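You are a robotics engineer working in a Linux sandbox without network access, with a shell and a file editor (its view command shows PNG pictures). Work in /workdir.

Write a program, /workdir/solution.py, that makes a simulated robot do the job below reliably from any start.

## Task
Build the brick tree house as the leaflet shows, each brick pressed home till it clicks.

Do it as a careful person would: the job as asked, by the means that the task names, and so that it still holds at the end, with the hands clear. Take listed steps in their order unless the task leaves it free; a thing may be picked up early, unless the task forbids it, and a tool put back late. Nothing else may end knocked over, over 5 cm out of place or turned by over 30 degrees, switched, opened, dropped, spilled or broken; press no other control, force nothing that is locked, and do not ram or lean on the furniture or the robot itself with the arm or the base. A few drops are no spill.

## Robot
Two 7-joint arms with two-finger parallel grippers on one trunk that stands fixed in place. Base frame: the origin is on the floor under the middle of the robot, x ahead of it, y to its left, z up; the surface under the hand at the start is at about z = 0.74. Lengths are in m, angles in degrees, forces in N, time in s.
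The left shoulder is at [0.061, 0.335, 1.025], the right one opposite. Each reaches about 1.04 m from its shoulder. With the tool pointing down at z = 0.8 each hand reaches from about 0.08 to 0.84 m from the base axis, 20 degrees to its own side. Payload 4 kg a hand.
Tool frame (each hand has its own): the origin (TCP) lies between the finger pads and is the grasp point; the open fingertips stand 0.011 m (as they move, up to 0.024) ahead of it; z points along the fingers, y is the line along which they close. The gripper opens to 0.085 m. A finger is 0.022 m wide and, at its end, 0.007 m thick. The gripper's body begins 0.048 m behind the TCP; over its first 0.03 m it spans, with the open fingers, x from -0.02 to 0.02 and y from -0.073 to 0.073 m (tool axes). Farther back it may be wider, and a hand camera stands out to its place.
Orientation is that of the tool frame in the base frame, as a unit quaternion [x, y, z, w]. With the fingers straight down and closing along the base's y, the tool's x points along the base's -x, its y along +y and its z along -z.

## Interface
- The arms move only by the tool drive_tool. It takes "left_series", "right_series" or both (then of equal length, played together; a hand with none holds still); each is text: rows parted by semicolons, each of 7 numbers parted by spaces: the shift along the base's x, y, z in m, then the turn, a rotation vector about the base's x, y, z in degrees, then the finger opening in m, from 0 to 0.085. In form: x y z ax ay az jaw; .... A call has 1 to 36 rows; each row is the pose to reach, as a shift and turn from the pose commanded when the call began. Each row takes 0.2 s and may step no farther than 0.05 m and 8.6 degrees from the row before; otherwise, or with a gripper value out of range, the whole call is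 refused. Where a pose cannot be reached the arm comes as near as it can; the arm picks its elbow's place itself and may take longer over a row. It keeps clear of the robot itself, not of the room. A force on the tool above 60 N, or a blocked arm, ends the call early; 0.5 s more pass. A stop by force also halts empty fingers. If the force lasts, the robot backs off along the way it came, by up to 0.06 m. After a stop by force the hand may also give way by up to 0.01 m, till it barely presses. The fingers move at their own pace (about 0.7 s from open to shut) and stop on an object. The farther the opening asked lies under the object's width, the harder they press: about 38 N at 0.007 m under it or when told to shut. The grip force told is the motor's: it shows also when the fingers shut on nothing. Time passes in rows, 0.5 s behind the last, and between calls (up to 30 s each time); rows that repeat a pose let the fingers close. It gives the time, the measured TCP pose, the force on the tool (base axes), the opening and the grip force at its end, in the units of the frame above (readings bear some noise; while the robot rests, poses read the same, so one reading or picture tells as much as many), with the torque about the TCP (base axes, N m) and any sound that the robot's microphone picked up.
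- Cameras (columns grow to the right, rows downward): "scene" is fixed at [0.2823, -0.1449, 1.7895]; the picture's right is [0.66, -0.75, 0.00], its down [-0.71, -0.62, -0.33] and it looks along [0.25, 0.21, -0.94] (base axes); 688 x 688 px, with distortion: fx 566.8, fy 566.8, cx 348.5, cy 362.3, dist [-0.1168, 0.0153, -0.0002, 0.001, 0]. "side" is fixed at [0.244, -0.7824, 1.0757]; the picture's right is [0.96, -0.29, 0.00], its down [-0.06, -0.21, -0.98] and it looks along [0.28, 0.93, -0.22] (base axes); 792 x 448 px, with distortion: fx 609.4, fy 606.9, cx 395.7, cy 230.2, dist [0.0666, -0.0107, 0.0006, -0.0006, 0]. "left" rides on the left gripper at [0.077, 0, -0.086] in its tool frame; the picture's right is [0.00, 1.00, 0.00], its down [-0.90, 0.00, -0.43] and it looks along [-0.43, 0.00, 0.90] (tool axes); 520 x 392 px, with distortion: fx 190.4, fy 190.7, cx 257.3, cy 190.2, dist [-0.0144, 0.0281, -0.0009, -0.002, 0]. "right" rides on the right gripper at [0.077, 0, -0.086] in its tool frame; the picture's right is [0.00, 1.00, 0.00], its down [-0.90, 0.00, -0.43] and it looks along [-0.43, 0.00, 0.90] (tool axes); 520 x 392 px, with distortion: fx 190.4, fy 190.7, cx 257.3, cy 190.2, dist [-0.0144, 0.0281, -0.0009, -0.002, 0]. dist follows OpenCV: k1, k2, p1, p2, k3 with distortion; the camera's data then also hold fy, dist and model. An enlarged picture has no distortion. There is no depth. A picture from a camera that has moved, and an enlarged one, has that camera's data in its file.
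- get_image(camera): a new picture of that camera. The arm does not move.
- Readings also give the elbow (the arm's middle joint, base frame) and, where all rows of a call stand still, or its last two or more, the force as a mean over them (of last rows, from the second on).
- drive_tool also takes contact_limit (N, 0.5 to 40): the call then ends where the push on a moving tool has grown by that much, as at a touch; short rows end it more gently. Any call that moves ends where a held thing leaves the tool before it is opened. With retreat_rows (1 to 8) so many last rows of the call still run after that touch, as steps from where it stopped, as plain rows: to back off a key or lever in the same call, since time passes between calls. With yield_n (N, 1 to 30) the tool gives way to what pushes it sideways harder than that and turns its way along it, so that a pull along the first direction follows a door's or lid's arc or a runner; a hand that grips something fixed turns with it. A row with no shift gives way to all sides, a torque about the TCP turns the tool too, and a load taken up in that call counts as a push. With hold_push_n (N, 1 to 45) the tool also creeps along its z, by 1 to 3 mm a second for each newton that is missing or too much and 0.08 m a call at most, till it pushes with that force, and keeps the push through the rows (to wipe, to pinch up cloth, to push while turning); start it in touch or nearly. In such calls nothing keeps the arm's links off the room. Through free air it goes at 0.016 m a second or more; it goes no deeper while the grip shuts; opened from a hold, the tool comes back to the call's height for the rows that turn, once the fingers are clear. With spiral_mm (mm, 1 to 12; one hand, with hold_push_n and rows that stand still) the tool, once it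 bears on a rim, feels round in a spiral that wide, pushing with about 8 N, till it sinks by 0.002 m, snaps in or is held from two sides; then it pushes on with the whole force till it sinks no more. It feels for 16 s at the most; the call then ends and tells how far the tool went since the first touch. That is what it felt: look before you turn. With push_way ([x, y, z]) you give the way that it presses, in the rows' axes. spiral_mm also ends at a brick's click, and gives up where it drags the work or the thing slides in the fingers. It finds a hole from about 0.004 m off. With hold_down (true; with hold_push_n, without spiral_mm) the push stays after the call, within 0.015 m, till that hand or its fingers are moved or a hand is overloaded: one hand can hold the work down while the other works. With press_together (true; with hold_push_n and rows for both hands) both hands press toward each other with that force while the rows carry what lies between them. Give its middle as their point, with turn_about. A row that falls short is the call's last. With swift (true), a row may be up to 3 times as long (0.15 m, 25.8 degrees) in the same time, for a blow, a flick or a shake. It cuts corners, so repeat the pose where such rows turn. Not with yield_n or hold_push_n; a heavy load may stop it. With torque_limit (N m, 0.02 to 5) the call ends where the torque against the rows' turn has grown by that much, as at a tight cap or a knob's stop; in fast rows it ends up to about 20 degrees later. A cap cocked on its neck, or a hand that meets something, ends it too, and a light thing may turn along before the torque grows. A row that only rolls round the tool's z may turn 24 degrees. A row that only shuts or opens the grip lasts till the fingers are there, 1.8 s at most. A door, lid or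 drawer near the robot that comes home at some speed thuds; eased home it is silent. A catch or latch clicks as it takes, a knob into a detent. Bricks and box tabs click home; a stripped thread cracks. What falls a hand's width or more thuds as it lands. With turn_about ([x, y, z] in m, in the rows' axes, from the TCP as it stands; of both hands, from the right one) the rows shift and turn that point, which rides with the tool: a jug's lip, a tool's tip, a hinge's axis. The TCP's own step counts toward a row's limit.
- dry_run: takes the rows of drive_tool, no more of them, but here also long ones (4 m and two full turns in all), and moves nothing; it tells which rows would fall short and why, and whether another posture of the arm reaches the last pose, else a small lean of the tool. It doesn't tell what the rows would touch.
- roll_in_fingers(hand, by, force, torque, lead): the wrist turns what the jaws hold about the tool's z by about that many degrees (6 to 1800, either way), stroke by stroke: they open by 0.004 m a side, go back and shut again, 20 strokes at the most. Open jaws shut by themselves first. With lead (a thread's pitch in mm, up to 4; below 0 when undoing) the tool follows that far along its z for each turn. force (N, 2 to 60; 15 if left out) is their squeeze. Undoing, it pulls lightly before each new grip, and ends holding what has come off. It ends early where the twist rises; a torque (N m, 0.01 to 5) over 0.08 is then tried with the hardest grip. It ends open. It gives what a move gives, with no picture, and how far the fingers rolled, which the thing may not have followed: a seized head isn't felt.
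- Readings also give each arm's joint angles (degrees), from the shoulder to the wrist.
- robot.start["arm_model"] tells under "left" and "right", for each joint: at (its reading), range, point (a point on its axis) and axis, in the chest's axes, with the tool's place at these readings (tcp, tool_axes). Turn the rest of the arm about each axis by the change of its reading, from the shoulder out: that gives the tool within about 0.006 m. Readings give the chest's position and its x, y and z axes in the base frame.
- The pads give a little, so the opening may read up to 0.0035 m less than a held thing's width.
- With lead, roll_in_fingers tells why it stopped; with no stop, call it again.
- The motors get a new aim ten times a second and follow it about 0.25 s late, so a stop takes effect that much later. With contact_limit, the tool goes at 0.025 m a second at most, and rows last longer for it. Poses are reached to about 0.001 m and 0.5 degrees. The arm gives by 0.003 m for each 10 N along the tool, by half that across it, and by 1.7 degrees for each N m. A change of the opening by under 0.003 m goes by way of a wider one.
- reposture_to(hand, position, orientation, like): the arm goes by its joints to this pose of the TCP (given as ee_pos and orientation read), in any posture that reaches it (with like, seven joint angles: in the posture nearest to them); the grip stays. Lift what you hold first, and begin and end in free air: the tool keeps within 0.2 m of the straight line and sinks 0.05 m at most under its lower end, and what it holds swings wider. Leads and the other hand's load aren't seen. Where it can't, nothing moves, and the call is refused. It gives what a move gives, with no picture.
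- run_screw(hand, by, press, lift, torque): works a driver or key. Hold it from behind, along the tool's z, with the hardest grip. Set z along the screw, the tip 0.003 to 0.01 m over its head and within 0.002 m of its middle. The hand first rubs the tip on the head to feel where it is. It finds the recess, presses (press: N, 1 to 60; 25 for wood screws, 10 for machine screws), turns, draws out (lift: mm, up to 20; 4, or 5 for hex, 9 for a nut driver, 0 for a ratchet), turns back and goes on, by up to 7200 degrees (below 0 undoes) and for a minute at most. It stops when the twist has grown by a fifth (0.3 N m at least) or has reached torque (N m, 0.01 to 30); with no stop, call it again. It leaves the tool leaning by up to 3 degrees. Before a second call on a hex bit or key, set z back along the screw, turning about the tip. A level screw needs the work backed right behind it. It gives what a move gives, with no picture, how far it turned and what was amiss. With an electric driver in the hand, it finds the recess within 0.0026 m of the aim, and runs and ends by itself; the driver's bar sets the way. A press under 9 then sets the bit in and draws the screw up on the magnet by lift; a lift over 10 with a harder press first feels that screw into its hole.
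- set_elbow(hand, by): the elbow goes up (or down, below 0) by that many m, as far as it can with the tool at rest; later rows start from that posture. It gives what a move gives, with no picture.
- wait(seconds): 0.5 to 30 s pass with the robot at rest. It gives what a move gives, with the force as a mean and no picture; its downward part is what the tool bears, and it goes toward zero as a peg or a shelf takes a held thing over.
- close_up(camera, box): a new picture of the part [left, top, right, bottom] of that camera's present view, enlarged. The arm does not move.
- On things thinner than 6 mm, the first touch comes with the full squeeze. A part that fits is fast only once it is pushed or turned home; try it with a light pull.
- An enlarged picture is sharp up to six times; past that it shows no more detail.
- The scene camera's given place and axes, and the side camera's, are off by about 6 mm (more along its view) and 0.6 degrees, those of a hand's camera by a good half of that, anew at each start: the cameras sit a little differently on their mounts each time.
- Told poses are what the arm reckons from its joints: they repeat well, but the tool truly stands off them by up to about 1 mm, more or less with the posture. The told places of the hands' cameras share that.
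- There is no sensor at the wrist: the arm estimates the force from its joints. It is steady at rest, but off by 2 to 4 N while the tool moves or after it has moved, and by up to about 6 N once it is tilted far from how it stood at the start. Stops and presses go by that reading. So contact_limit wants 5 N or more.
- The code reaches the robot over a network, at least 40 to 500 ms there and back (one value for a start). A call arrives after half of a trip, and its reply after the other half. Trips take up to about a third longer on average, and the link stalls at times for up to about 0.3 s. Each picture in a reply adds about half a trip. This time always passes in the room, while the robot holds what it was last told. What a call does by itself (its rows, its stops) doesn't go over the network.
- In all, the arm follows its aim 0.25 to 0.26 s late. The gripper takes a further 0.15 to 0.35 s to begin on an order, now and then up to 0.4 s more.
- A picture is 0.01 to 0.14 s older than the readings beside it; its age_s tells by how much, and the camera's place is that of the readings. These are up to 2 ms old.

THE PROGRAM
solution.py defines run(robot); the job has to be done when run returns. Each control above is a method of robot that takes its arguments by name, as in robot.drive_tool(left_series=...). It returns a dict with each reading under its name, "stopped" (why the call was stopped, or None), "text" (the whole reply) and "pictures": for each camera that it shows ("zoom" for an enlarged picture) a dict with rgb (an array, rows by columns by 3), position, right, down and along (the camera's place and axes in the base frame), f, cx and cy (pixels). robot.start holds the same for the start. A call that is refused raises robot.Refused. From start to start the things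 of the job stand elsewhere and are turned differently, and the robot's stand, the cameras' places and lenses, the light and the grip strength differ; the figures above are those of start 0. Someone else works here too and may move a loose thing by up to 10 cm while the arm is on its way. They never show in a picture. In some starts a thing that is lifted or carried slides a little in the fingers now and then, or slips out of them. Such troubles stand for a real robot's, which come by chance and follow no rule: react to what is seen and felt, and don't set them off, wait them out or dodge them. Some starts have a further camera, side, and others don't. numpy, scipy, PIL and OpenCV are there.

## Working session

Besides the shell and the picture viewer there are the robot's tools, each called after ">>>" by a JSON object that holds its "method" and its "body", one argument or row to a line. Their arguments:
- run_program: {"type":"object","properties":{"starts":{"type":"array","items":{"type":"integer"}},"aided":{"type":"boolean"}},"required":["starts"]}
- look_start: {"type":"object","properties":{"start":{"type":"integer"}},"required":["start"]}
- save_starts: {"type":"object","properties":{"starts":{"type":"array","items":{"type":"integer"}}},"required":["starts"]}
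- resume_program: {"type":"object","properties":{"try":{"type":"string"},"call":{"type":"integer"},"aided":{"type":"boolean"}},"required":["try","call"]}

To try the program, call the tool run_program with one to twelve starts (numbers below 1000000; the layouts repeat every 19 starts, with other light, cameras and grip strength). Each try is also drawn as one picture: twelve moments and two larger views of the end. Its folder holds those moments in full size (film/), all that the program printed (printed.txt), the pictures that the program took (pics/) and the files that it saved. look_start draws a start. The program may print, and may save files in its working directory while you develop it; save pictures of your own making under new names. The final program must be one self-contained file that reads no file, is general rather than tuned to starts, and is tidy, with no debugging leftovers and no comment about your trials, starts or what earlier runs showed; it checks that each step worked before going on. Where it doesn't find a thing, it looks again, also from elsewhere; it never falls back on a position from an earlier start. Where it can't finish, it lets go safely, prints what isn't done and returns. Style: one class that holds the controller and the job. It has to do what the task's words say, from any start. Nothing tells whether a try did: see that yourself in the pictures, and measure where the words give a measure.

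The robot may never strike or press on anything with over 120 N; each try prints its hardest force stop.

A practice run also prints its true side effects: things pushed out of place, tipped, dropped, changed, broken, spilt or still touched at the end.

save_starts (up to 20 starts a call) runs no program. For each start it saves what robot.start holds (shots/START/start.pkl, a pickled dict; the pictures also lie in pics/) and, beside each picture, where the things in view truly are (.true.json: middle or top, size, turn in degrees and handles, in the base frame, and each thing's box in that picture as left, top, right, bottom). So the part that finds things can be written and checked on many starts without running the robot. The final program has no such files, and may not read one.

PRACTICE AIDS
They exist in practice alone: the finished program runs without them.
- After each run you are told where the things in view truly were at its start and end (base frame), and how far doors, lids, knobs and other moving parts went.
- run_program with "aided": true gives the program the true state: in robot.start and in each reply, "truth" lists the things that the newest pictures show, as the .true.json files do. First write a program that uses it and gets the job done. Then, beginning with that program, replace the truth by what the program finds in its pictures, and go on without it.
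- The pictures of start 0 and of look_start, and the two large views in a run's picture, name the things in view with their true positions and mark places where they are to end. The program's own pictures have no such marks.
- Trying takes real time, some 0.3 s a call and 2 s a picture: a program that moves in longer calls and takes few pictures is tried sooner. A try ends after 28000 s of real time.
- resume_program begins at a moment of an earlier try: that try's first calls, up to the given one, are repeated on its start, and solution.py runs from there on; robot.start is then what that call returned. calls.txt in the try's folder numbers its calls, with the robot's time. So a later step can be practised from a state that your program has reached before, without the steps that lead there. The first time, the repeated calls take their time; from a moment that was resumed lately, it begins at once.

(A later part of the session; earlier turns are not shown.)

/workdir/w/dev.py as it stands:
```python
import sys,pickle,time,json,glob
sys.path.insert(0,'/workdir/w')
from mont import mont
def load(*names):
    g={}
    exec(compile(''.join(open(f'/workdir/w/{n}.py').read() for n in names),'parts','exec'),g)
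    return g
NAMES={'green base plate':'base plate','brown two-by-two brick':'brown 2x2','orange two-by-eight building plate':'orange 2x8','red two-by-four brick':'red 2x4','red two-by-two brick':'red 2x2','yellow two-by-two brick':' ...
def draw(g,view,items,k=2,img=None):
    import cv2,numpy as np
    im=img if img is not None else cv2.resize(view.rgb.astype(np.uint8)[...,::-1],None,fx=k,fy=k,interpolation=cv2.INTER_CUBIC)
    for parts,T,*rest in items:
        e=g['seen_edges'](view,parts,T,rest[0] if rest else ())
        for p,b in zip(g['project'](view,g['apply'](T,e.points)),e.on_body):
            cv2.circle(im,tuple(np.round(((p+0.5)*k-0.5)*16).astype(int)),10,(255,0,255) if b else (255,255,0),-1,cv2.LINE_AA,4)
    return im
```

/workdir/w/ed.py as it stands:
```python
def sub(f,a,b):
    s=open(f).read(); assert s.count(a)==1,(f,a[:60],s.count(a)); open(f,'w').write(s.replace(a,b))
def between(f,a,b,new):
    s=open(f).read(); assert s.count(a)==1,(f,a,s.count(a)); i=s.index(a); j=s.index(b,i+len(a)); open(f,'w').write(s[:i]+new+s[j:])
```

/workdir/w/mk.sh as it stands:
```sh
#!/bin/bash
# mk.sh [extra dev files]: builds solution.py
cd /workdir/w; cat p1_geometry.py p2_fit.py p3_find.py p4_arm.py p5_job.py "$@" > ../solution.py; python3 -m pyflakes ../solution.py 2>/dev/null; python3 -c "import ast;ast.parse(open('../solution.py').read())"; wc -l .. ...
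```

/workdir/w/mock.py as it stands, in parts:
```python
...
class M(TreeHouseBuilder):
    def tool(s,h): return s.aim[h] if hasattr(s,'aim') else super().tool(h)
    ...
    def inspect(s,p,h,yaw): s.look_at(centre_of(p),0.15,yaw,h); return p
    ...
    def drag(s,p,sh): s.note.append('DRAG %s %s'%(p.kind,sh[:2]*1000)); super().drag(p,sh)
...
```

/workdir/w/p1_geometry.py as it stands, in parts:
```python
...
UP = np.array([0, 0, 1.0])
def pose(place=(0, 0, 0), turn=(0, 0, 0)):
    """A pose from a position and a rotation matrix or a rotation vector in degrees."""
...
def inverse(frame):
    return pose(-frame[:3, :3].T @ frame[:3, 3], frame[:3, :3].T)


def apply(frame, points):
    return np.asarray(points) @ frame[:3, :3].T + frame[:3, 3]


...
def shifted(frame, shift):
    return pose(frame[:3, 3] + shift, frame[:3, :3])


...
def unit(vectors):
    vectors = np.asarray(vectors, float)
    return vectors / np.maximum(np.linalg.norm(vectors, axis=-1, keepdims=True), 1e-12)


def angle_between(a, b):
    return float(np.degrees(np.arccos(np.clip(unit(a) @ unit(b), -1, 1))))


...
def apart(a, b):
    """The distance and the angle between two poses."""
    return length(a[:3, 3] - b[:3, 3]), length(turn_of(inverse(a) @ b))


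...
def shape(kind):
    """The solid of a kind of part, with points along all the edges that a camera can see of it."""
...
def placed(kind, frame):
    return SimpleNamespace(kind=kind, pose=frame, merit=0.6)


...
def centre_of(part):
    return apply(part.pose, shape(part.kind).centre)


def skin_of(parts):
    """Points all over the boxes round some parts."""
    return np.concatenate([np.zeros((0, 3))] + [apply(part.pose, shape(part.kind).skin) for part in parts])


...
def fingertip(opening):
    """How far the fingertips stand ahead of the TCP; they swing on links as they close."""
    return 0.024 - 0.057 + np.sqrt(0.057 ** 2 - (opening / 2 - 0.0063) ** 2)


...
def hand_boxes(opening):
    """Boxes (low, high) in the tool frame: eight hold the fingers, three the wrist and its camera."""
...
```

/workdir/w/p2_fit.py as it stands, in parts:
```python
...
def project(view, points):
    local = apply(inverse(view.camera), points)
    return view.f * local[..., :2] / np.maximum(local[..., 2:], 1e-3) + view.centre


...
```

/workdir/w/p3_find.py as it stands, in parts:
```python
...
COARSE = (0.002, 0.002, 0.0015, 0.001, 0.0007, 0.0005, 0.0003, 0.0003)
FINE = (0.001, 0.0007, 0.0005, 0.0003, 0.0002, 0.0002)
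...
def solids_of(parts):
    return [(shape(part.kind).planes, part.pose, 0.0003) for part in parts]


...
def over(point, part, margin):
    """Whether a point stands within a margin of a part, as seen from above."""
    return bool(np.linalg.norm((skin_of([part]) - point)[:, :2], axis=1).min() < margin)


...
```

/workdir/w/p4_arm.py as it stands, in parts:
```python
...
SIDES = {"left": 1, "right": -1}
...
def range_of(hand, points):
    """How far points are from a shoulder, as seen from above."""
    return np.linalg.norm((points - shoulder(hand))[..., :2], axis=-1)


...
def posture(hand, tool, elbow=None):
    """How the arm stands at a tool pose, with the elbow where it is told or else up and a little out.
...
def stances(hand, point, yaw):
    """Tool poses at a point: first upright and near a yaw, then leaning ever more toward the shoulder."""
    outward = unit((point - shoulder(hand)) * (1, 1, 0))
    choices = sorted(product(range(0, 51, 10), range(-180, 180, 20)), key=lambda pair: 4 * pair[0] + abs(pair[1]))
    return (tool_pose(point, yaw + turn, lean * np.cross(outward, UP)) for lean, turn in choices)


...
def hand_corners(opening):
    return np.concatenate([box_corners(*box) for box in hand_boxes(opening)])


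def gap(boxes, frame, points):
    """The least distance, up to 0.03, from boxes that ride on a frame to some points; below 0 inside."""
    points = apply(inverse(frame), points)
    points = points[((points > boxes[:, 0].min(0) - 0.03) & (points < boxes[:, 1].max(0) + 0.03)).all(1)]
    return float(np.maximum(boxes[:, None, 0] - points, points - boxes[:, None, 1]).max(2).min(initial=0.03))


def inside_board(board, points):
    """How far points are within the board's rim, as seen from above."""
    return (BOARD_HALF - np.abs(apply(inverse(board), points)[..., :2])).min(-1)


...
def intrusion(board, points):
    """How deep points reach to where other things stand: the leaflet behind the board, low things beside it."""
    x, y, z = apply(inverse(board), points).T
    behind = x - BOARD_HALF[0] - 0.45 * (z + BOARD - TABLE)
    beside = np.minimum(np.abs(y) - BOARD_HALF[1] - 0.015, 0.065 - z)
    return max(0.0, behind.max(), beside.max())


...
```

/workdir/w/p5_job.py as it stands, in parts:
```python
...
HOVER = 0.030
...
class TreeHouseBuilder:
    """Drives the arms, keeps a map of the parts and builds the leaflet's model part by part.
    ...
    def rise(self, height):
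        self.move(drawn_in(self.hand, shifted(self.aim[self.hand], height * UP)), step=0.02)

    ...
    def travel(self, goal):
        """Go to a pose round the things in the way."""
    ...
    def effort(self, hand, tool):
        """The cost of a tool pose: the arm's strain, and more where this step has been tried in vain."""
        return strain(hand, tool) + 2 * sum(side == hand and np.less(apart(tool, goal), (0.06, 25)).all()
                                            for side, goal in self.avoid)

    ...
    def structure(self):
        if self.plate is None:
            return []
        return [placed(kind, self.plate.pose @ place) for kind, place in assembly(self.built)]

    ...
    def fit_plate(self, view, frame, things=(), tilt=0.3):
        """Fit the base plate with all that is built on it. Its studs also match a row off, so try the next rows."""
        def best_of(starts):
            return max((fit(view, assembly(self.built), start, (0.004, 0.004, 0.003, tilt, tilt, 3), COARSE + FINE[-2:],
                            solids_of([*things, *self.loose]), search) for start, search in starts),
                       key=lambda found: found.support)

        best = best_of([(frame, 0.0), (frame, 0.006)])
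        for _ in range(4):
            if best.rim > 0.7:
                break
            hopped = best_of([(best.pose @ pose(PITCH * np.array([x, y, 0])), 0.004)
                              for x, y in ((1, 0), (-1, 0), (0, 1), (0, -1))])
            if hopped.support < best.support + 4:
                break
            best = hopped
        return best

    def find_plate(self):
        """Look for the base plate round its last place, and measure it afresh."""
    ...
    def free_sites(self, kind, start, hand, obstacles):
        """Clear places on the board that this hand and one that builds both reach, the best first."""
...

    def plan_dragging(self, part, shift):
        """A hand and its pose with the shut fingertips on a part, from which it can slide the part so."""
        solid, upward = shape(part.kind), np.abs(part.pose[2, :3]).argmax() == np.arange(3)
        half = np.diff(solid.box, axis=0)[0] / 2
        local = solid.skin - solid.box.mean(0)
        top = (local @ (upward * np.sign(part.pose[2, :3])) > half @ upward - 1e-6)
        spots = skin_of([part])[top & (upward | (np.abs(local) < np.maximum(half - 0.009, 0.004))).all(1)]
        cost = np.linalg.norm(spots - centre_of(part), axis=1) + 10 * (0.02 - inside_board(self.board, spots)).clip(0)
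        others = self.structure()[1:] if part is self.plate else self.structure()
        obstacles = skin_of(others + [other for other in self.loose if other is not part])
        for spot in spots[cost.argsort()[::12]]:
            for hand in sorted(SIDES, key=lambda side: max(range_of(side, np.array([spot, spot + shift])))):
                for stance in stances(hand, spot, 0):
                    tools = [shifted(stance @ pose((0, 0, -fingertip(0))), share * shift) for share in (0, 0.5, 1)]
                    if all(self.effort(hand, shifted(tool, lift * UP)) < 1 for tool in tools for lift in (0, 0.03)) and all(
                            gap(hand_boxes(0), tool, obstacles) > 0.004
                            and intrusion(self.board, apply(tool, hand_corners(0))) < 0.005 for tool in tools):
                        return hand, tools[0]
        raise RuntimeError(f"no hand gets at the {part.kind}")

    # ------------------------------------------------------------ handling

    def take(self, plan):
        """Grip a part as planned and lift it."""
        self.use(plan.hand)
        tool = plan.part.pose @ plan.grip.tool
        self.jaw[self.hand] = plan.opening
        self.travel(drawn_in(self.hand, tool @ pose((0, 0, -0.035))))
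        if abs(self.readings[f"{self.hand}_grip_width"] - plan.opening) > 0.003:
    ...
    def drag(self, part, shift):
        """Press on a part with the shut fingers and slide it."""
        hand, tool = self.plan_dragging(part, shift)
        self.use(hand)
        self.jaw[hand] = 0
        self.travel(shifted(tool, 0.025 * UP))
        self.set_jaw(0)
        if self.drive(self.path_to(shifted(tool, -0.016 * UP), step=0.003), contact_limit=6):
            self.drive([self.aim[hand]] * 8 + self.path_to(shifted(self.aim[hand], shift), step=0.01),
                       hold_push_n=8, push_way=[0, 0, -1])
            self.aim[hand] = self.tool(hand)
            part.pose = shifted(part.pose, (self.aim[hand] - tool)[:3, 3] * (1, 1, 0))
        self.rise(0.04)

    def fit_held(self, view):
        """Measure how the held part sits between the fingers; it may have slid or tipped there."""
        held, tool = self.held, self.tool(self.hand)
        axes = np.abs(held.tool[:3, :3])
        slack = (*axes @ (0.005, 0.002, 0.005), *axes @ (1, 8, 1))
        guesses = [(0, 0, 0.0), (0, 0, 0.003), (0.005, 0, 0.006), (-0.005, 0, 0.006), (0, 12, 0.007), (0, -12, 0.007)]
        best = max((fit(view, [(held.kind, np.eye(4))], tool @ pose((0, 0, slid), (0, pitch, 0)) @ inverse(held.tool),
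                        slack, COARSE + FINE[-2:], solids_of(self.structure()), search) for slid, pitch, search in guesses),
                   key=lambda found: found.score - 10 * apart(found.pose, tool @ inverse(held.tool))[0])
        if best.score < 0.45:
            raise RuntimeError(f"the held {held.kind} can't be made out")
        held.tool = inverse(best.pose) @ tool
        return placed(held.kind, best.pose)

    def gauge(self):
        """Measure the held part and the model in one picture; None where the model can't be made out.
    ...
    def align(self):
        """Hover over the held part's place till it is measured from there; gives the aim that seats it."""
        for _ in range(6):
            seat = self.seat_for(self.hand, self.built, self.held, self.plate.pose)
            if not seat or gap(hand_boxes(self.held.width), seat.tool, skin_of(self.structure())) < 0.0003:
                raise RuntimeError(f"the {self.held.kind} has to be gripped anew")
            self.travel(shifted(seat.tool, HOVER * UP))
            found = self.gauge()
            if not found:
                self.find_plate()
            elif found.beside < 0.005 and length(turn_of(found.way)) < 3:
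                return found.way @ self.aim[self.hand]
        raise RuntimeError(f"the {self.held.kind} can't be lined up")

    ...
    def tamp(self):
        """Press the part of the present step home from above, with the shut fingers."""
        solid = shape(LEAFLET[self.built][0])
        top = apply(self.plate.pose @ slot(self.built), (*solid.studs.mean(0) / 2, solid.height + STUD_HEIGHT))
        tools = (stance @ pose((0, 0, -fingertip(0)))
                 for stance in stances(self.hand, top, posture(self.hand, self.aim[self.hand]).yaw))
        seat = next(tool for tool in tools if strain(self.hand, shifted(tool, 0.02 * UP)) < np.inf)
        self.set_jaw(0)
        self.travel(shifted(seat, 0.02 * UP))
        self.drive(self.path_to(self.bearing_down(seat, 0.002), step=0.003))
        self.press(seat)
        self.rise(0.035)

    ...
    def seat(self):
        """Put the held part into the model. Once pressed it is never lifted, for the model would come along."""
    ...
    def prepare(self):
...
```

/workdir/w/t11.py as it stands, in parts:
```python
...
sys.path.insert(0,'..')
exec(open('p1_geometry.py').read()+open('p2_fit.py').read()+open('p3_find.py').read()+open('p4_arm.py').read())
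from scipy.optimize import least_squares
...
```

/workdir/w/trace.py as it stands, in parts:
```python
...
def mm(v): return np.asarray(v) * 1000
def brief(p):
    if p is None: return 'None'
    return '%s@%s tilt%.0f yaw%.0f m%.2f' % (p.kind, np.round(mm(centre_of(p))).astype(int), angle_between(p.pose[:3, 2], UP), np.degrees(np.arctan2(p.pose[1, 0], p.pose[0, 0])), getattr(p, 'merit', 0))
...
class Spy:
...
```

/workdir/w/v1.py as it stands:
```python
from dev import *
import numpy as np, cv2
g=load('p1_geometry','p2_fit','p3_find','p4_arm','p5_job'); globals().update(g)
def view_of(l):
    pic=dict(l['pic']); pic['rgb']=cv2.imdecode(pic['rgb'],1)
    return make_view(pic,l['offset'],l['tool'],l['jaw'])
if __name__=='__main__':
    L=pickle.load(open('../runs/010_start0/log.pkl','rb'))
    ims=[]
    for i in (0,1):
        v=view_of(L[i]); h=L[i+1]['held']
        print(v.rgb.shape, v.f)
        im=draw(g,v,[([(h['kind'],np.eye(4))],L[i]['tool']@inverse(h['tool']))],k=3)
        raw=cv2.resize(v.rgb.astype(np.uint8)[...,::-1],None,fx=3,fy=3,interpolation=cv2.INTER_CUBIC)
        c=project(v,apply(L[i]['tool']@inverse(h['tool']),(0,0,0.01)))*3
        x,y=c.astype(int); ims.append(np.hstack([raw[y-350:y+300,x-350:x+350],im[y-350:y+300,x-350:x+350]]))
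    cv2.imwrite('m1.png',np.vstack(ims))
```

```bash
cd /workdir/w; python3 - <<'P'
from ed import *
sub('p5_job.py','''            if best.rim > 0.7:
                break
''','')
sub('p5_job.py','''            self.travel(shifted(seat.tool, HOVER * UP))
            found = self.gauge()
            if not found:
                self.find_plate()
''','''            self.travel(shifted(seat.tool, HOVER * UP))
            before, found = self.plate.pose, self.gauge()
            if not found or apart(before, self.plate.pose)[0] > 0.006:
                self.find_plate()
''')
sub('p5_job.py','''                   key=lambda found: found.score - 10 * apart(found.pose, tool @ inverse(held.tool))[0])
''','''                   key=lambda found: found.score - np.dot(apart(found.pose, tool @ inverse(held.tool)), (10, 0.01)))
''')
P
cat > t13.py <<'P'
from v1 import *
import time
for d in sys.argv[1:]:
    L=pickle.load(open('../runs/%s/log.pkl'%d,'rb')); bad=[]; n=0; t=time.process_time()
    for i,l in enumerate(L):
        if l['tag'] not in('align','proud','engage'): continue
        b=TreeHouseBuilder.__new__(TreeHouseBuilder); b.built=l['built']; b.loose=[placed(k,p) for k,p in l['loose']]
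        v=view_of(l); things=[]; b.plate=placed('base plate',l['plate']); b.hand='left'; b.tool=lambda h:l['tool']
        if l['held']:
            b.held=SimpleNamespace(**l['held']); was=b.held.tool
            try: things=[b.fit_held(v)]
            except RuntimeError: bad.append((i,'held?')); continue
            dd,a=apart(inverse(was),inverse(b.held.tool))
            if a>4 or dd>0.004: bad.append((i,l['tag'],'held %.1f %.0f'%(dd*1e3,a)))
        prior=l['plate']; r=b.fit_plate(v,prior,things); n+=1
        if apart(r.pose,prior)[0]>0.005: bad.append((i,l['tag'],'jump %.0f'%(1e3*apart(r.pose,prior)[0]),round(r.score,2)))
    print(d,n,'%.1fs'%((time.process_time()-t)/n),bad,flush=True)
P
(timeout 570 python3 t13.py 021_start48 021_start41 021_start42 021_start47 021_start50 > a.txt &  timeout 570 python3 t13.py 021_start51 021_start58 021_start57 021_start59 021_start43 > b.txt; wait); cat a.txt b.txt
```

```text
021_start48 58 0.5s [(23, 'align', 'jump 16', 0.71), (25, 'align', 'jump 16', 0.72), (27, 'align', 'jump 16', 0.71)]
021_start41 56 0.5s [(20, 'align', 'jump 16', 0.86), (50, 'align', 'held 3.6 13'), (52, 'engage', 'held 2.5 7'), (53, 'align', 'held 4.2 14')]
021_start42 59 0.6s []
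021_start47 47 0.6s []
021_start50 55 0.5s [(74, 'align', 'held 6.7 1')]
021_start51 49 0.6s [(20, 'align', 'jump 16', 0.79)]
021_start58 55 0.5s [(46, 'engage', 'held 2.0 4'), (47, 'engage', 'held 2.2 4'), (48, 'engage', 'held 2.3 5'), (49, 'align', 'held 3.0 6'), (51, 'engage', 'held 2.1 5'), (52, 'engage', 'held 2.4 5')]
021_start57 50 0.6s []
021_start59 52 0.6s []
021_start43 16 0.5s [(18, 'align', 'jump 17', 0.8), (37, 'proud', 'jump 6', 0.55)]
```

```bash
cd /workdir/w; python3 - <<'P'
from ed import *
sub('p5_job.py','if hopped.support < best.support + 4:','if hopped.score < best.score + 0.02 or hopped.support < best.support:')
P
sed -n '/PROUD 5 /,/PROUD 6 /p' ../runs/021_start58/trace.txt | cut -c1-190
cat > v8.py <<'P'
# v8.py run idx...: held part as fit_held finds it (with blockers), and before
from v1 import *
L=pickle.load(open('../runs/%s/log.pkl'%sys.argv[1],'rb')); ims=[]
for i in map(int,sys.argv[2:]):
    l=L[i]; v=view_of(l)
    b=TreeHouseBuilder.__new__(TreeHouseBuilder); b.built=l['built']; b.plate=placed('base plate',l['plate']); b.hand='left'; b.tool=lambda h:l['tool']; b.held=SimpleNamespace(**l['held'])
    was=l['tool']@inverse(b.held.tool); h=b.fit_held(v); v.rgb=255*(v.rgb/255)**0.6
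    for p in (was,h.pose):
        im=draw(g,v,[([(h.kind,np.eye(4))],p,solids_of(b.structure()))],k=2.5); c=(project(v,apply(was,(0,0,0.01)))*2.5).astype(int)
        im=np.pad(im,((300,300),(300,300),(0,0)))[c[1]+50:c[1]+550,c[0]+100:c[0]+500].copy()
        cv2.putText(im,'%d %s %.0f'%(i,l['tag'],apart(p,was)[1]),(5,20),0,0.7,(0,0,255),2); ims.append(im)
while len(ims)%4: ims.append(ims[0]*0)
cv2.imwrite('m1.png',np.vstack([np.hstack(ims[i:i+4]) for i in range(0,len(ims),4)]))
P
timeout 200 python3 v8.py 021_start58 45 46 47 49
```

```text
  406 c238    PROUD 5 0.86 scores ['0.83', '0.83'] clicks 6 real 835 cpu 57
  418 c243    pic 43 inspect right [ 704. -243.  761.] 0.13
  418 c243     fresh: brown 2x2@[ 704 -244  761] tilt0 yaw74 m0.80 | missing 0
  418 c243  TAKE brown 2x2@[ 704 -244  761] tilt0 yaw74 m0.80 right lean 0 gripcost 0.0 cost 0.6 open 0.048 PUT brown 2x2@[541 -92 761] tilt0 yaw160 m0.60
  452 c258    pic 44 inspect left [541. -92. 761.] 0.13
  452 c258     fresh: brown 2x2@[540 -91 761] tilt0 yaw160 m0.81 | missing 0
  452 c258  TAKE brown 2x2@[540 -91 761] tilt0 yaw160 m0.81 left lean 0 gripcost 0.0 cost 0.1 open 0.048 SEAT 6
  465 c266    pic 45 align left [645. 251. 828.] 0.12
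  465 c266     held scores 0.75 0.75 0.75 0.76 0.53 0.75 moved(tool axes) [ 0.7  0.1 -0.6] [-0.3 -0.7  0.3]
  465 c266     plate fit 0.71 rim 0.73 n 1038 moved [ 0.   0.2 -0.5] [-0.1 -0.1  0. ]
  465 c266     GAUGE align 6 off(tool xy) 0.66 -0.17 beside 0.88 above 31.06 31.33 turn [-0.2 -0.8  0.4]
  468 c267     drive engage left to [635.5 249.8 839.8] err [-0.4  0.2 -0.4] 0.3deg F [-0.3, 1.6, 0.2] T [0.01, -0.08, 0.06] w 0.0317 J   []
  470 c268     drive engage left to [632.8 249.8 832.9] err [0.9 0.3 3.4] 0.4deg F [-0.6, 1.8, 5.0] T [-0.18, -0.08, 0.03] w 0.0317 J   []
  470 c269    pic 46 engage left [644. 251. 802.] 0.12
  470 c269     held scores 0.62 0.62 0.65 0.63 0.49 0.48 moved(tool axes) [ 0.9 -0.4  1.1] [-0.1  4.4 -0.1]
  470 c269     plate fit 0.71 rim 0.73 n 866 moved [-0.1 -0.1 -0.1] [-0.1 -0.1 -0. ]
  470 c269     GAUGE engage 6 off(tool xy) 2.21 -0.09 beside 2.27 above 2.71 4.06 turn [-0.2  4.6 -0.2]
  472 c270     drive engage left to [632.8 249.8 839.3] err [-0.5  0.  -1. ] 0.3deg F [-1.4, 1.4, -0.3] T [-0.08, -0.18, -0.04] w 0.0317 J   []
  475 c271     drive engage left to [632.7 249.6 834.1] err [ 0.5 -0.3  2.8] 0.3deg F [-0.7, 1.1, 5.0] T [-0.2, -0.02, 0.14] w 0.0317 J   []
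  475 c272    pic 47 engage left [641. 250. 801.] 0.12
  475 c272     held scores 0.55 0.76 0.76 0.56 0.53 0.76 moved(tool axes) [-0.4  0.1 -1.9] [ 0.3 -4.2  0. ]
  475 c272     plate fit 0.74 rim 0.75 n 926 moved [-1.   0.2 -0.1] [-0.1 -0.1  0.1]
  475 c272     GAUGE engage 6 off(tool xy) -0.80 1.03 beside 1.34 above 5.15 6.49 turn [ 0.5 -4.3  0.2]
  477 c273     drive engage left to [632.7 249.6 839.9] err [-0.1  0.6 -1.1] 0.2deg F [-0.7, 1.2, 0.6] T [-0.18, -0.11, 0.08] w 0.0317 J   []
  479 c274     drive engage left to [631.6 250.7 833.9] err [0.5 0.3 2.2] 0.5deg F [0.1, 1.8, 5.8] T [-0.17, 0.23, -0.01] w 0.0317 J   []
  479 c275    pic 48 engage left [642. 252. 801.] 0.12
  479 c275     held scores 0.63 0.63 0.63 0.64 0.55 0.43 moved(tool axes) [ 1.4 -0.1  0.5] [-0.4  5.4 -0.1]
  479 c275     plate fit 0.70 rim 0.72 n 874 moved [-0.2  0.1  0.2] [0.1 0.  0. ]
  479 c275     GAUGE engage 6 off(tool xy) 2.81 -0.54 beside 2.94 above 3.66 5.17 turn [-0.1  5.3  0.1]
  483 c279    pic 49 align left [639. 252. 826.] 0.12
  483 c279     held scores 0.78 0.78 0.77 0.78 0.42 0.78 moved(tool axes) [-2.1  0.1  0.4] [ 0.1 -5.5  0.1]
  483 c279     plate fit 0.71 rim 0.72 n 1142 moved [-0.1 -0.1 -0.3] [ 0.   0.1 -0. ]
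  483 c279     GAUGE align 6 off(tool xy) -3.45 -0.99 beside 3.58 above 29.25 30.78 turn [ 0.2 -5.3  0.2]
  486 c282    pic 50 align left [642. 252. 827.] 0.12
  486 c282     held scores 0.74 0.74 0.74 0.75 0.54 0.74 moved(tool axes) [ 0.9  0.1 -0.6] [ 0.2 -0.4  0. ]
  486 c282     plate fit 0.69 rim 0.70 n 1036 moved [ 0.4 -0.1  0.1] [ 0.1 -0.   0. ]
  486 c282     GAUGE align 6 off(tool xy) -0.19 -0.76 beside 0.91 above 30.17 30.28 turn [ 0.2 -0.2  0.2]
  489 c283     drive engage left to [634.4 249.9 839.5] err [-0.4  0.2 -1.2] 0.4deg F [0.9, 0.9, 1.0] T [-0.14, 0.15, 0.14] w 0.0317 J   []
  492 c284     drive engage left to [631.8 249.8 832.7] err [0.4 0.5 2.5] 0.4deg F [0.9, 0.5, 4.0] T [-0.1, 0.18, 0.07] w 0.0317 J   []
  492 c285    pic 51 engage left [643. 251. 800.] 0.12
  492 c285     held scores 0.60 0.60 0.64 0.61 0.48 0.47 moved(tool axes) [0.3 0.1 1.7] [-0.2  5.1 -0.3]
  492 c285     plate fit 0.69 rim 0.70 n 865 moved [ 0.1  0.  -0.1] [-0.1 -0.  -0. ]
  492 c285     GAUGE engage 6 off(tool xy) 1.73 0.20 beside 1.81 above 1.59 3.02 turn [ 0.1  5.  -0.2]
  494 c286     drive engage left to [631.8 249.8 838.2] err [-0.2  0.4 -0.8] 0.4deg F [0.0, 1.1, -0.9] T [-0.25, 0.11, 0.03] w 0.0317 J   []
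  496 c287     drive engage left to [632.4 250.1 833.1] err [ 0.8 -0.1  2.2] 0.5deg F [1.4, 1.1, 5.8] T [0.05, 0.08, 0.01] w 0.0317 J   []
  496 c288    pic 52 engage left [641. 251. 800.] 0.12
  496 c288     held scores 0.65 0.65 0.66 0.66 0.56 0.77 moved(tool axes) [-0.9 -0.6 -1.6] [ 0.1 -4.7  0.3]
  496 c288     plate fit 0.73 rim 0.73 n 905 moved [-1.5  0.1  0. ] [-0.1 -0.1 -0.2]
  496 c288     GAUGE engage 6 off(tool xy) 0.14 0.15 beside 0.26 above 3.24 4.54 turn [ 0.1 -4.6 -0.1]
  496 c288    press seat [633.1 250.  831.4]
  499 c289     drive press left to [631.5 250.3 828.6] err [ 1.4 -0.1  5.6] 0.5deg F [1.6, 0.4, 8.8] T [0.04, 0.15, -0.07] w 0.0317 J   []
  500 c290     drive press left to [630.7 250.4 824.6] err [ 2.  -0.1  8.2] 0.6deg F [1.2, 2.0, 11.8] T [-0.12, 0.08, 0.01] w 0.0317 J   []
  502 c291     drive press left to [629.8 250.5 820.6] err [ 2.6 -0.2 11.2] 1.1deg F [0.4, 1.4, 16.6] T [-0.06, -0.09, -0.03] w 0.0317 J   []
  503 c292     drive press left to [628.9 250.6 816.6] err [ 3.5 -0.5 13.5] 0.9deg F [-1.5, 1.1, 20.4] T [0.04, -0.1, -0.03] w 0.0317 J   ['heard: click']
  504 c293     drive press left to [633.1 250.  828.1] err [-0.6  0.2  2. ] 0.3deg F [-2.4, 1.3, 6.4] T [0.2, -0.32, 0.01] w 0.0317 J   []
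  504 c293    PRESSED 6 sunk 1.3 F 20 grip 19.8 clicked
  506 c294     drive release left to [633.1 250.  828.1] err [-0.7  0.1  1.9] 0.3deg F [-0.5, 1.2, 0.0] T [0.08, -0.21, 0.05] w 0.0455 J   []
  510 c298    pic 53 proud left [632. 251. 812.] 0.15
  510 c298     plate fit 0.71 rim 0.72 n 1933 moved [ 0.1 -0.2  1.1] [0.  0.3 0.1]
  510 c298    PROUD 6 -0.26 scores ['0.72', '0.72'] clicks 7 real 1013 cpu 70
```

View /workdir/w/m1.png

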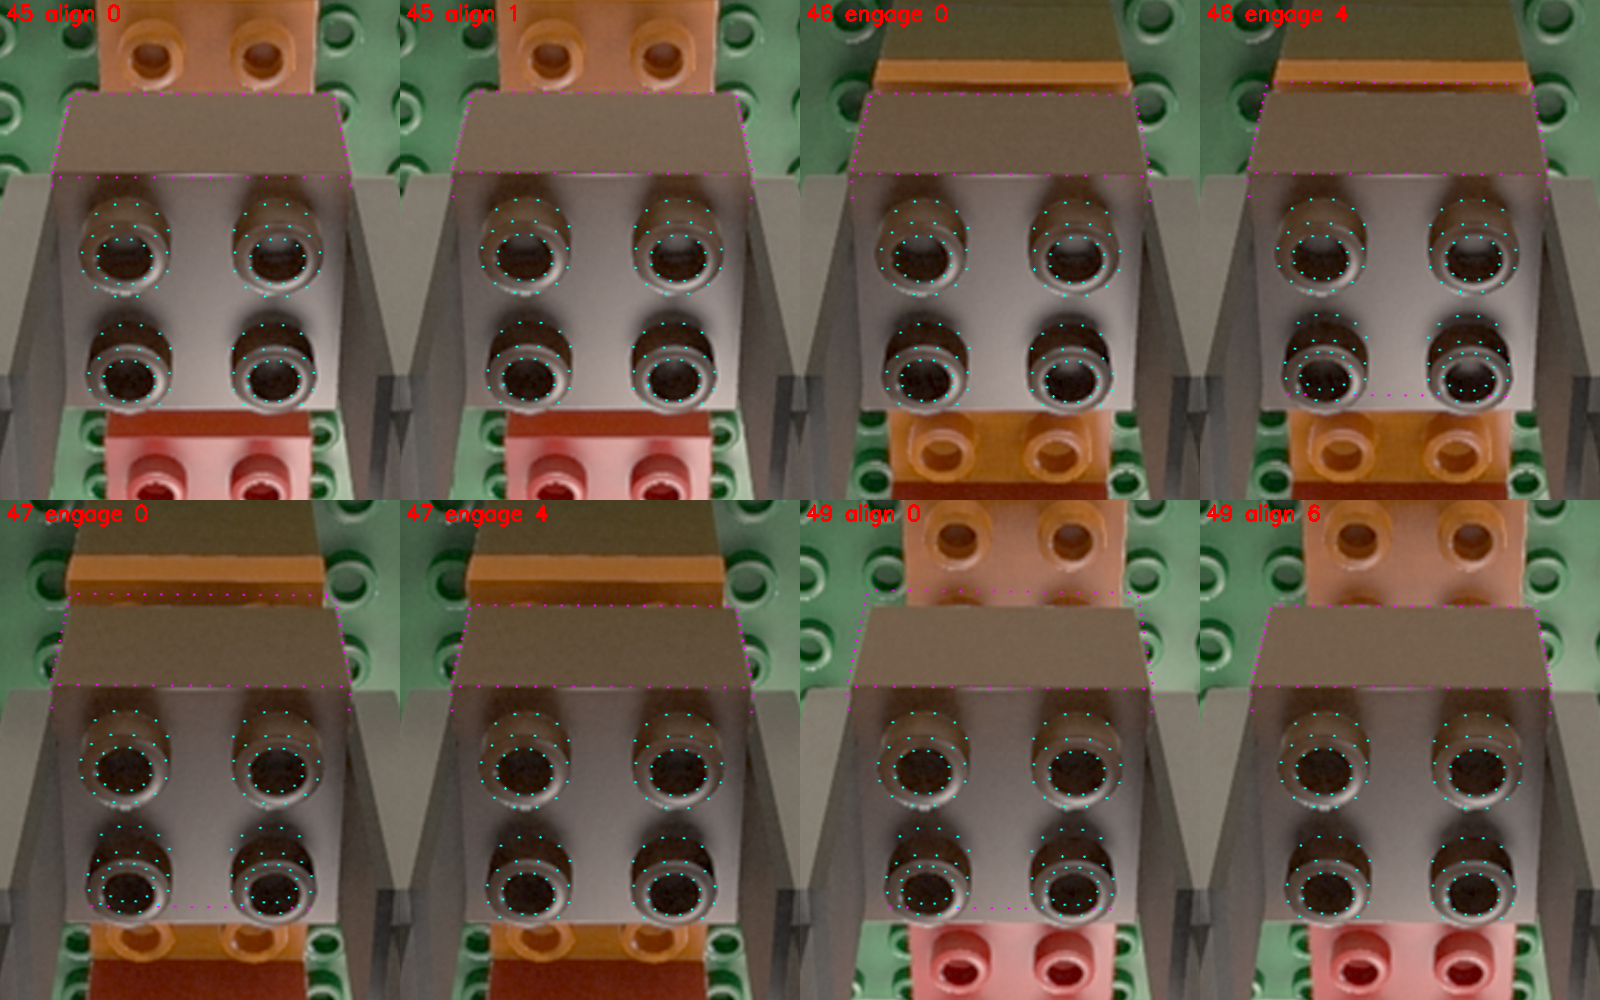

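```bash
cd /workdir/w; python3 - <<'P'
from ed import *
sub('p5_job.py','''                        slack, COARSE + FINE[-2:], solids_of(self.structure()), search) for slid, pitch, search in guesses),
''','''                        slack, COARSE + FINE[-2:] if search else FINE[1:], solids_of(self.structure()), search)
                    for slid, pitch, search in guesses),
''')
sub('t13.py',"if a>4 or dd>0.004:","if a>2.5 or dd>0.004:")
P
(timeout 570 python3 t13.py 021_start48 021_start41 021_start42 021_start47 021_start50 > a.txt &  timeout 570 python3 t13.py 021_start51 021_start58 021_start57 021_start59 021_start43 > b.txt; wait); cat a.txt b.txt; for s in 42 50 57 59; do grep "GAUGE engage" ../runs/021_start$s/trace.txt | awk '{c[$5]++; l[$5]=l[$5] "\n" $0} END{for(k in c) if(c[k]>3) print l[k]}' | cut -c1-130; done
```

```text
021_start48 58 0.5s [(23, 'align', 'jump 16', 0.71), (25, 'align', 'jump 16', 0.72), (27, 'align', 'jump 16', 0.71)]
021_start41 56 0.5s [(50, 'align', 'held 3.6 13'), (53, 'align', 'held 4.2 14')]
021_start42 59 0.5s []
021_start47 47 0.5s []
021_start50 55 0.5s [(74, 'align', 'held 6.7 1')]
021_start51 49 0.5s []
021_start58 55 0.5s [(47, 'engage', 'held 2.2 4'), (49, 'align', 'held 3.0 6'), (52, 'engage', 'held 2.4 5')]
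021_start57 50 0.5s []
021_start59 52 0.5s []
021_start43 16 0.4s [(37, 'proud', 'jump 6', 0.55)]

  476 c370     GAUGE engage 10 off(tool xy) 0.62 -0.23 beside 0.72 above 3.70 3.86 turn [0.1 0.5 0.2]
  480 c373     GAUGE engage 10 off(tool xy) 0.66 -0.30 beside 0.84 above 3.83 4.00 turn [0.3 0.4 0.4]
  483 c376     GAUGE engage 10 off(tool xy) 0.80 -0.20 beside 0.89 above 3.94 4.13 turn [-0.2  0.5  0.2]
  487 c379     GAUGE engage 10 off(tool xy) 0.84 -0.12 beside 0.96 above 4.04 4.17 turn [0.2 0.3 0.5]

  544 c427     GAUGE engage 12 off(tool xy) -0.63 -0.08 beside 0.63 above 3.46 3.66 turn [ 0.3 -0.5  0. ]
  547 c430     GAUGE engage 12 off(tool xy) -0.87 -0.11 beside 0.88 above 3.35 3.42 turn [-0.2  0.1 -0.1]
  550 c433     GAUGE engage 12 off(tool xy) -0.58 -0.13 beside 0.60 above 3.62 3.69 turn [-0.2  0.  -0.1]
  554 c436     GAUGE engage 12 off(tool xy) -0.61 -0.14 beside 0.62 above 3.58 3.72 turn [ 0.5 -0.   0.1]

  339 c206     GAUGE engage 4 off(tool xy) -0.51 0.60 beside 1.08 above 4.80 5.03 turn [-0.2 -0.1 -0.3]
  343 c209     GAUGE engage 4 off(tool xy) -0.22 -0.77 beside 0.91 above 4.63 5.27 turn [-0.3 -0.3  0.1]
  347 c212     GAUGE engage 4 off(tool xy) 0.40 0.26 beside 0.63 above 3.85 4.62 turn [-0.2 -0.4 -0.2]
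  350 c215     GAUGE engage 4 off(tool xy) 0.38 0.28 beside 0.65 above 4.08 4.50 turn [ 0.4 -0.2 -0.2]

  470 c339     GAUGE engage 10 off(tool xy) 0.60 0.12 beside 0.65 above 3.69 3.97 turn [ 0.3  0.7 -0.2]
  473 c342     GAUGE engage 10 off(tool xy) 0.58 0.17 beside 0.62 above 3.77 3.85 turn [-0.2 -0.1  0.1]
  476 c345     GAUGE engage 10 off(tool xy) 0.59 0.14 beside 0.64 above 3.78 3.83 turn [-0.   0.2 -0.1]
  480 c348     GAUGE engage 10 off(tool xy) 0.72 0.17 beside 0.78 above 3.84 3.93 turn [-0.1 -0.2 -0.1]

  515 c384     GAUGE engage 12 off(tool xy) 0.75 0.21 beside 0.81 above 4.06 4.14 turn [-0.1  0.2 -0. ]
  519 c387     GAUGE engage 12 off(tool xy) 1.06 0.15 beside 1.11 above 3.90 4.10 turn [-0.3 -0.4  0. ]
  522 c390     GAUGE engage 12 off(tool xy) 1.26 0.11 beside 1.33 above 3.81 3.91 turn [ 0.2 -0.2 -0.1]
  525 c393     GAUGE engage 12 off(tool xy) 1.53 0.06 beside 1.60 above 3.92 4.00 turn [ 0.  -0.3  0. ]
```

```bash
cd /workdir/w; python3 - <<'P'
from ed import *
between('p5_job.py','    def plan_dragging(self, part, shift):','    # ------------------------------------------------------------ handling','''    def plan_dragging(self, part, shift):
        """A hand and its pose with the shut fingertips on a part, from which it can slide the part so.

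        They bear on it behind its middle, or it would tip over.
        """
        solid, upward = shape(part.kind), np.abs(part.pose[2, :3]).argmax() == np.arange(3)
        half = np.diff(solid.box, axis=0)[0] / 2
        local = solid.skin - solid.box.mean(0)
        top = local @ (upward * np.sign(part.pose[2, :3])) > half @ upward - 1e-6
        spots = skin_of([part])[top & (upward | (np.abs(local) < half - 0.004)).all(1)]
        cost = np.linalg.norm(spots - centre_of(part) + 0.011 * unit(shift), axis=1)
        cost += 10 * (0.005 - inside_board(self.board, spots)).clip(0)
        others = self.structure()[1:] if part is self.plate else self.structure()
        obstacles = skin_of(others + [other for other in self.loose if other is not part])
        for spot in spots[cost.argsort()[::12]]:
            for hand in sorted(SIDES, key=lambda side: max(range_of(side, np.array([spot, spot + shift])))):
                for stance in stances(hand, spot, 0):
                    tools = [shifted(on_tips(stance), share * shift) for share in (0, 0.5, 1)]
                    if all(self.effort(hand, shifted(tool, lift * UP)) < 1 for tool in tools for lift in (0, 0.03)) and all(
                            gap(hand_boxes(0), tool, obstacles) > 0.004
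                            and intrusion(self.board, apply(tool, hand_corners(0))) < 0.005 for tool in tools):
                        return hand, tools[0]
        raise RuntimeError(f"no hand gets at the {part.kind}")

''')
sub('p4_arm.py','''def gap(boxes, frame, points):''','''def on_tips(stance):
    """The tool, turned as at a stance, with the lowest part of its shut fingertips at that point."""
    corners = apply(stance, hand_corners(0))
    return shifted(stance, stance[:3, 3] - corners[corners[:, 2] < corners[:, 2].min() + 0.001].mean(0))


def gap(boxes, frame, points):''')
sub('p5_job.py','''        tools = (stance @ pose((0, 0, -fingertip(0)))
                 for stance in stances(self.hand, top, posture(self.hand, self.aim[self.hand]).yaw))
''','''        tools = map(on_tips, stances(self.hand, top, posture(self.hand, self.aim[self.hand]).yaw))
''')
sub('p5_job.py','''            part.pose = shifted(part.pose, (self.aim[hand] - tool)[:3, 3] * (1, 1, 0))
        self.rise(0.04)
''','''            part.pose = shifted(part.pose, (self.aim[hand] - tool)[:3, 3] * (1, 1, 0))
        self.avoid.append((hand, tool))
        self.rise(0.04)
''')
P
sed -n '/def plan_dragging/,/# ------.*handling/p' p5_job.py | tail -5; cat mock.py; git -C /workdir status 2>/dev/null | head -3
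```

```text
                            and intrusion(self.board, apply(tool, hand_corners(0))) < 0.005 for tool in tools):
                        return hand, tools[0]
        raise RuntimeError(f"no hand gets at the {part.kind}")

    # ------------------------------------------------------------ handling
"""Planner on the true layouts, without physics or pictures."""
from dev import *
import numpy as np
g=load('p1_geometry','p2_fit','p3_find','p4_arm','p5_job'); globals().update(g)
np.set_printoptions(precision=1,suppress=True,linewidth=200)
def truth(s):
    T={}
    for f in glob.glob(f'/workdir/shots/{s}/pics/*.true.json'):
        j=json.load(open(f)); j=j if isinstance(j,list) else j.get('things',j)
        for t in j: T[(t['name'],tuple(t['centre']))]=t
    P=[]
    for t in T.values():
        k=NAMES[t['name']]; so=shape(k); R=pose(turn=(0,0,t['yaw']))
        if t['tilt']>60: R=pose(turn=(0,0,t['yaw']))@pose(turn=(90,0,0))
        elif t['tilt']: R=pose(turn=(0,t['tilt']*(1 if t['centre'][0]>0.66 else -1),0))@R
        F=shifted(R,np.array(t['centre'])-apply(R,so.box.mean(0))); z=0.751 if t['foot_top_z'][0]>0.746 else 0.740
        P.append(placed(k,shifted(F,(z-lowest(k,F))*UP)))
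    return P
class Rob:
    Refused=ValueError
    def __init__(s,n): s.start=pickle.load(open(f'/workdir/shots/{n}/start.pkl','rb'))
class M(TreeHouseBuilder):
    def tool(s,h): return s.aim[h] if hasattr(s,'aim') else super().tool(h)
    def path_to(s,*goals,step=0.045): return path_through(s.hand,[s.aim[s.hand],*goals],step)
    def drive(s,path,**k):
        for p in path:
            if length(wrist_of(p)-shoulder(s.hand))>0.729: s.note.append('FAR%.0f'%(1000*length(wrist_of(p)-shoulder(s.hand)))); break
        s.rows+=len(path)+3; s.aim[s.hand]=path[-1]; s.readings[s.hand+'_grip_width']=s.held.width if s.held else s.jaw[s.hand]
        if k.get('contact_limit')==6: s.aim[s.hand]=shifted(path[-1],0.016*UP); return 'touch'
    def picture(s,*a): return None
    def arrives(s,goals):
        lo=min(posture(s.hand,p).stoop for p in s.path_to(*goals))
        if lo<0.3: s.note.append('STOOP%.2f'%lo)
        return True
    def inspect(s,p,h,yaw): s.look_at(centre_of(p),0.15,yaw,h); return p
    def find_plate(s):
        s.look_at(centre_of(s.plate),0.3)
        if inside_board(s.board,centre_of(s.plate))>0: s.plate.pose=pose((*s.plate.pose[:2,3],BOARD),(0,0,np.degrees(np.arctan2(s.plate.pose[1,0],s.plate.pose[0,0]))))
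    def survey(s): pass
    def set_down(s,put):
        super().set_down(put); p=s.loose[-1]
        if 0.1<p.pose[2,2]<0.9:
            F=pose(p.pose[:3,3],pose(turn=turn_between(p.pose[:3,2],UP))[:3,:3]@p.pose[:3,:3]); F[2,3]=BOARD; p.pose=F; s.note.append('tip')
    def calibrate(s,h): pass
    def take(s,p):
        s.note.append(('' if not p.put else 'mv:')+p.hand[0]+'%.0f'%angle_between((p.part.pose@p.grip.tool)[:3,2],-UP)+('(%s %.1f)'%(p.part.kind,p.cost) if p.cost>5 else '')); super().take(p)
    def drag(s,p,sh): s.note.append('DRAG %s %s'%(p.kind,sh[:2]*1000)); super().drag(p,sh)
    def seat(s):
        seat=s.seat_for(s.hand,s.built,s.held,s.plate.pose); s.travel(shifted(seat.tool,HOVER*UP)); s.aim[s.hand]=seat.tool; s.release(0.046); s.built+=1
if __name__=='__main__':
  for n in map(int,sys.argv[1:]):
    P=truth(n); m=M(Rob(n)); m.note=[]; m.rows=0; m.plate=[p for p in P if p.kind=='base plate'][0]; m.loose=[p for p in P if p is not m.plate]
    ys=[centre_of(p)[1] for p in P]; by={0:.03,1:.15,2:.16,3:.198,4:.25,5:.25,6:.198,7:.155,8:.144,9:.102,10:.15,11:.055,12:.15,13:.2,14:.146,15:.036,16:.215,17:.028,18:.178}[n]
    m.board=pose((0.661,by,BOARD)); t=time.time(); m.run(); print(n,'%.0fs'%(time.time()-t),'rows',m.rows,' '.join(m.note))
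```

```bash
cd /workdir/w; timeout 300 python3 mock.py 1 2 9 10 12 | cut -c1-200; cat > e11.py <<'P'

def run(robot):
    b = B(Spy(robot)); b.prepare()
    far = sorted([p for p in b.loose if p.kind in ('green 2x6', 'light green 2x4', 'blue slope', 'brown 2x2', 'orange 2x8')], key=lambda p: -centre_of(p)[0])[:4]
    for part in far:
        hand = min(SIDES, key=lambda side: range_of(side, centre_of(part)))
        part = b.inspect(part, hand, 0); site = b.free_sites(part.kind, centre_of(part), hand, b.obstacles(part))[0]
        shift = (site - centre_of(part)) * (1, 1, 0); print('DRAG', brief(part), mm(shift)); b.drag(part, shift); print('   expected', brief(part), 'lean %.0f' % angle_between(b.tool(b.hand)[:3, 2], -UP))
        print('   found', brief(b.inspect(part, hand, 0))); b.avoid = []
P
./mk.sh trace.py e11.py
```

```text
The tree house is built: every part clicked home and was seen in its place.
1 16s rows 1422 DRAG base plate [46. -2.] l0 l0 l0 l7 mv:r0 l0 l13 l15 l0 mv:r15 l0 mv:r0 l0 l0 mv:r0 l0 l7 l0 l0
The tree house is built: every part clicked home and was seen in its place.
2 7s rows 1275 DRAG base plate [93. -6.] l0 l0 l0 l0 r0 r0 r7 l0 l14 r19 l0 l8 l0 mv:l23 l0 l0
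The tree house is built: every part clicked home and was seen in its place.
9 14s rows 1335 mv:l0 mv:l0 mv:l0 DRAG base plate [ 97.4 -28. ] l0 l0 l0 l0 r7 l0 l0 l0 l0 l7 r0 l15 l0 l0 l0
The tree house is built: every part clicked home and was seen in its place.
10 4s rows 1282 DRAG base plate [50. -5.] l0 l0 l0 l0 r8 l0 l0 l0 r7 r15 l0 l7 DRAG green 2x6 [-118.  171.] l0 r8 l8
The tree house is built: every part clicked home and was seen in its place.
12 12s rows 1417 mv:l8 mv:l0 DRAG base plate [-226.4    6. ] l0 l0 l0 l0 r0 r8 r18 l0 r0 l0 l0 r0 mv:l30 l0 l0 r0
1836 ../solution.py
```

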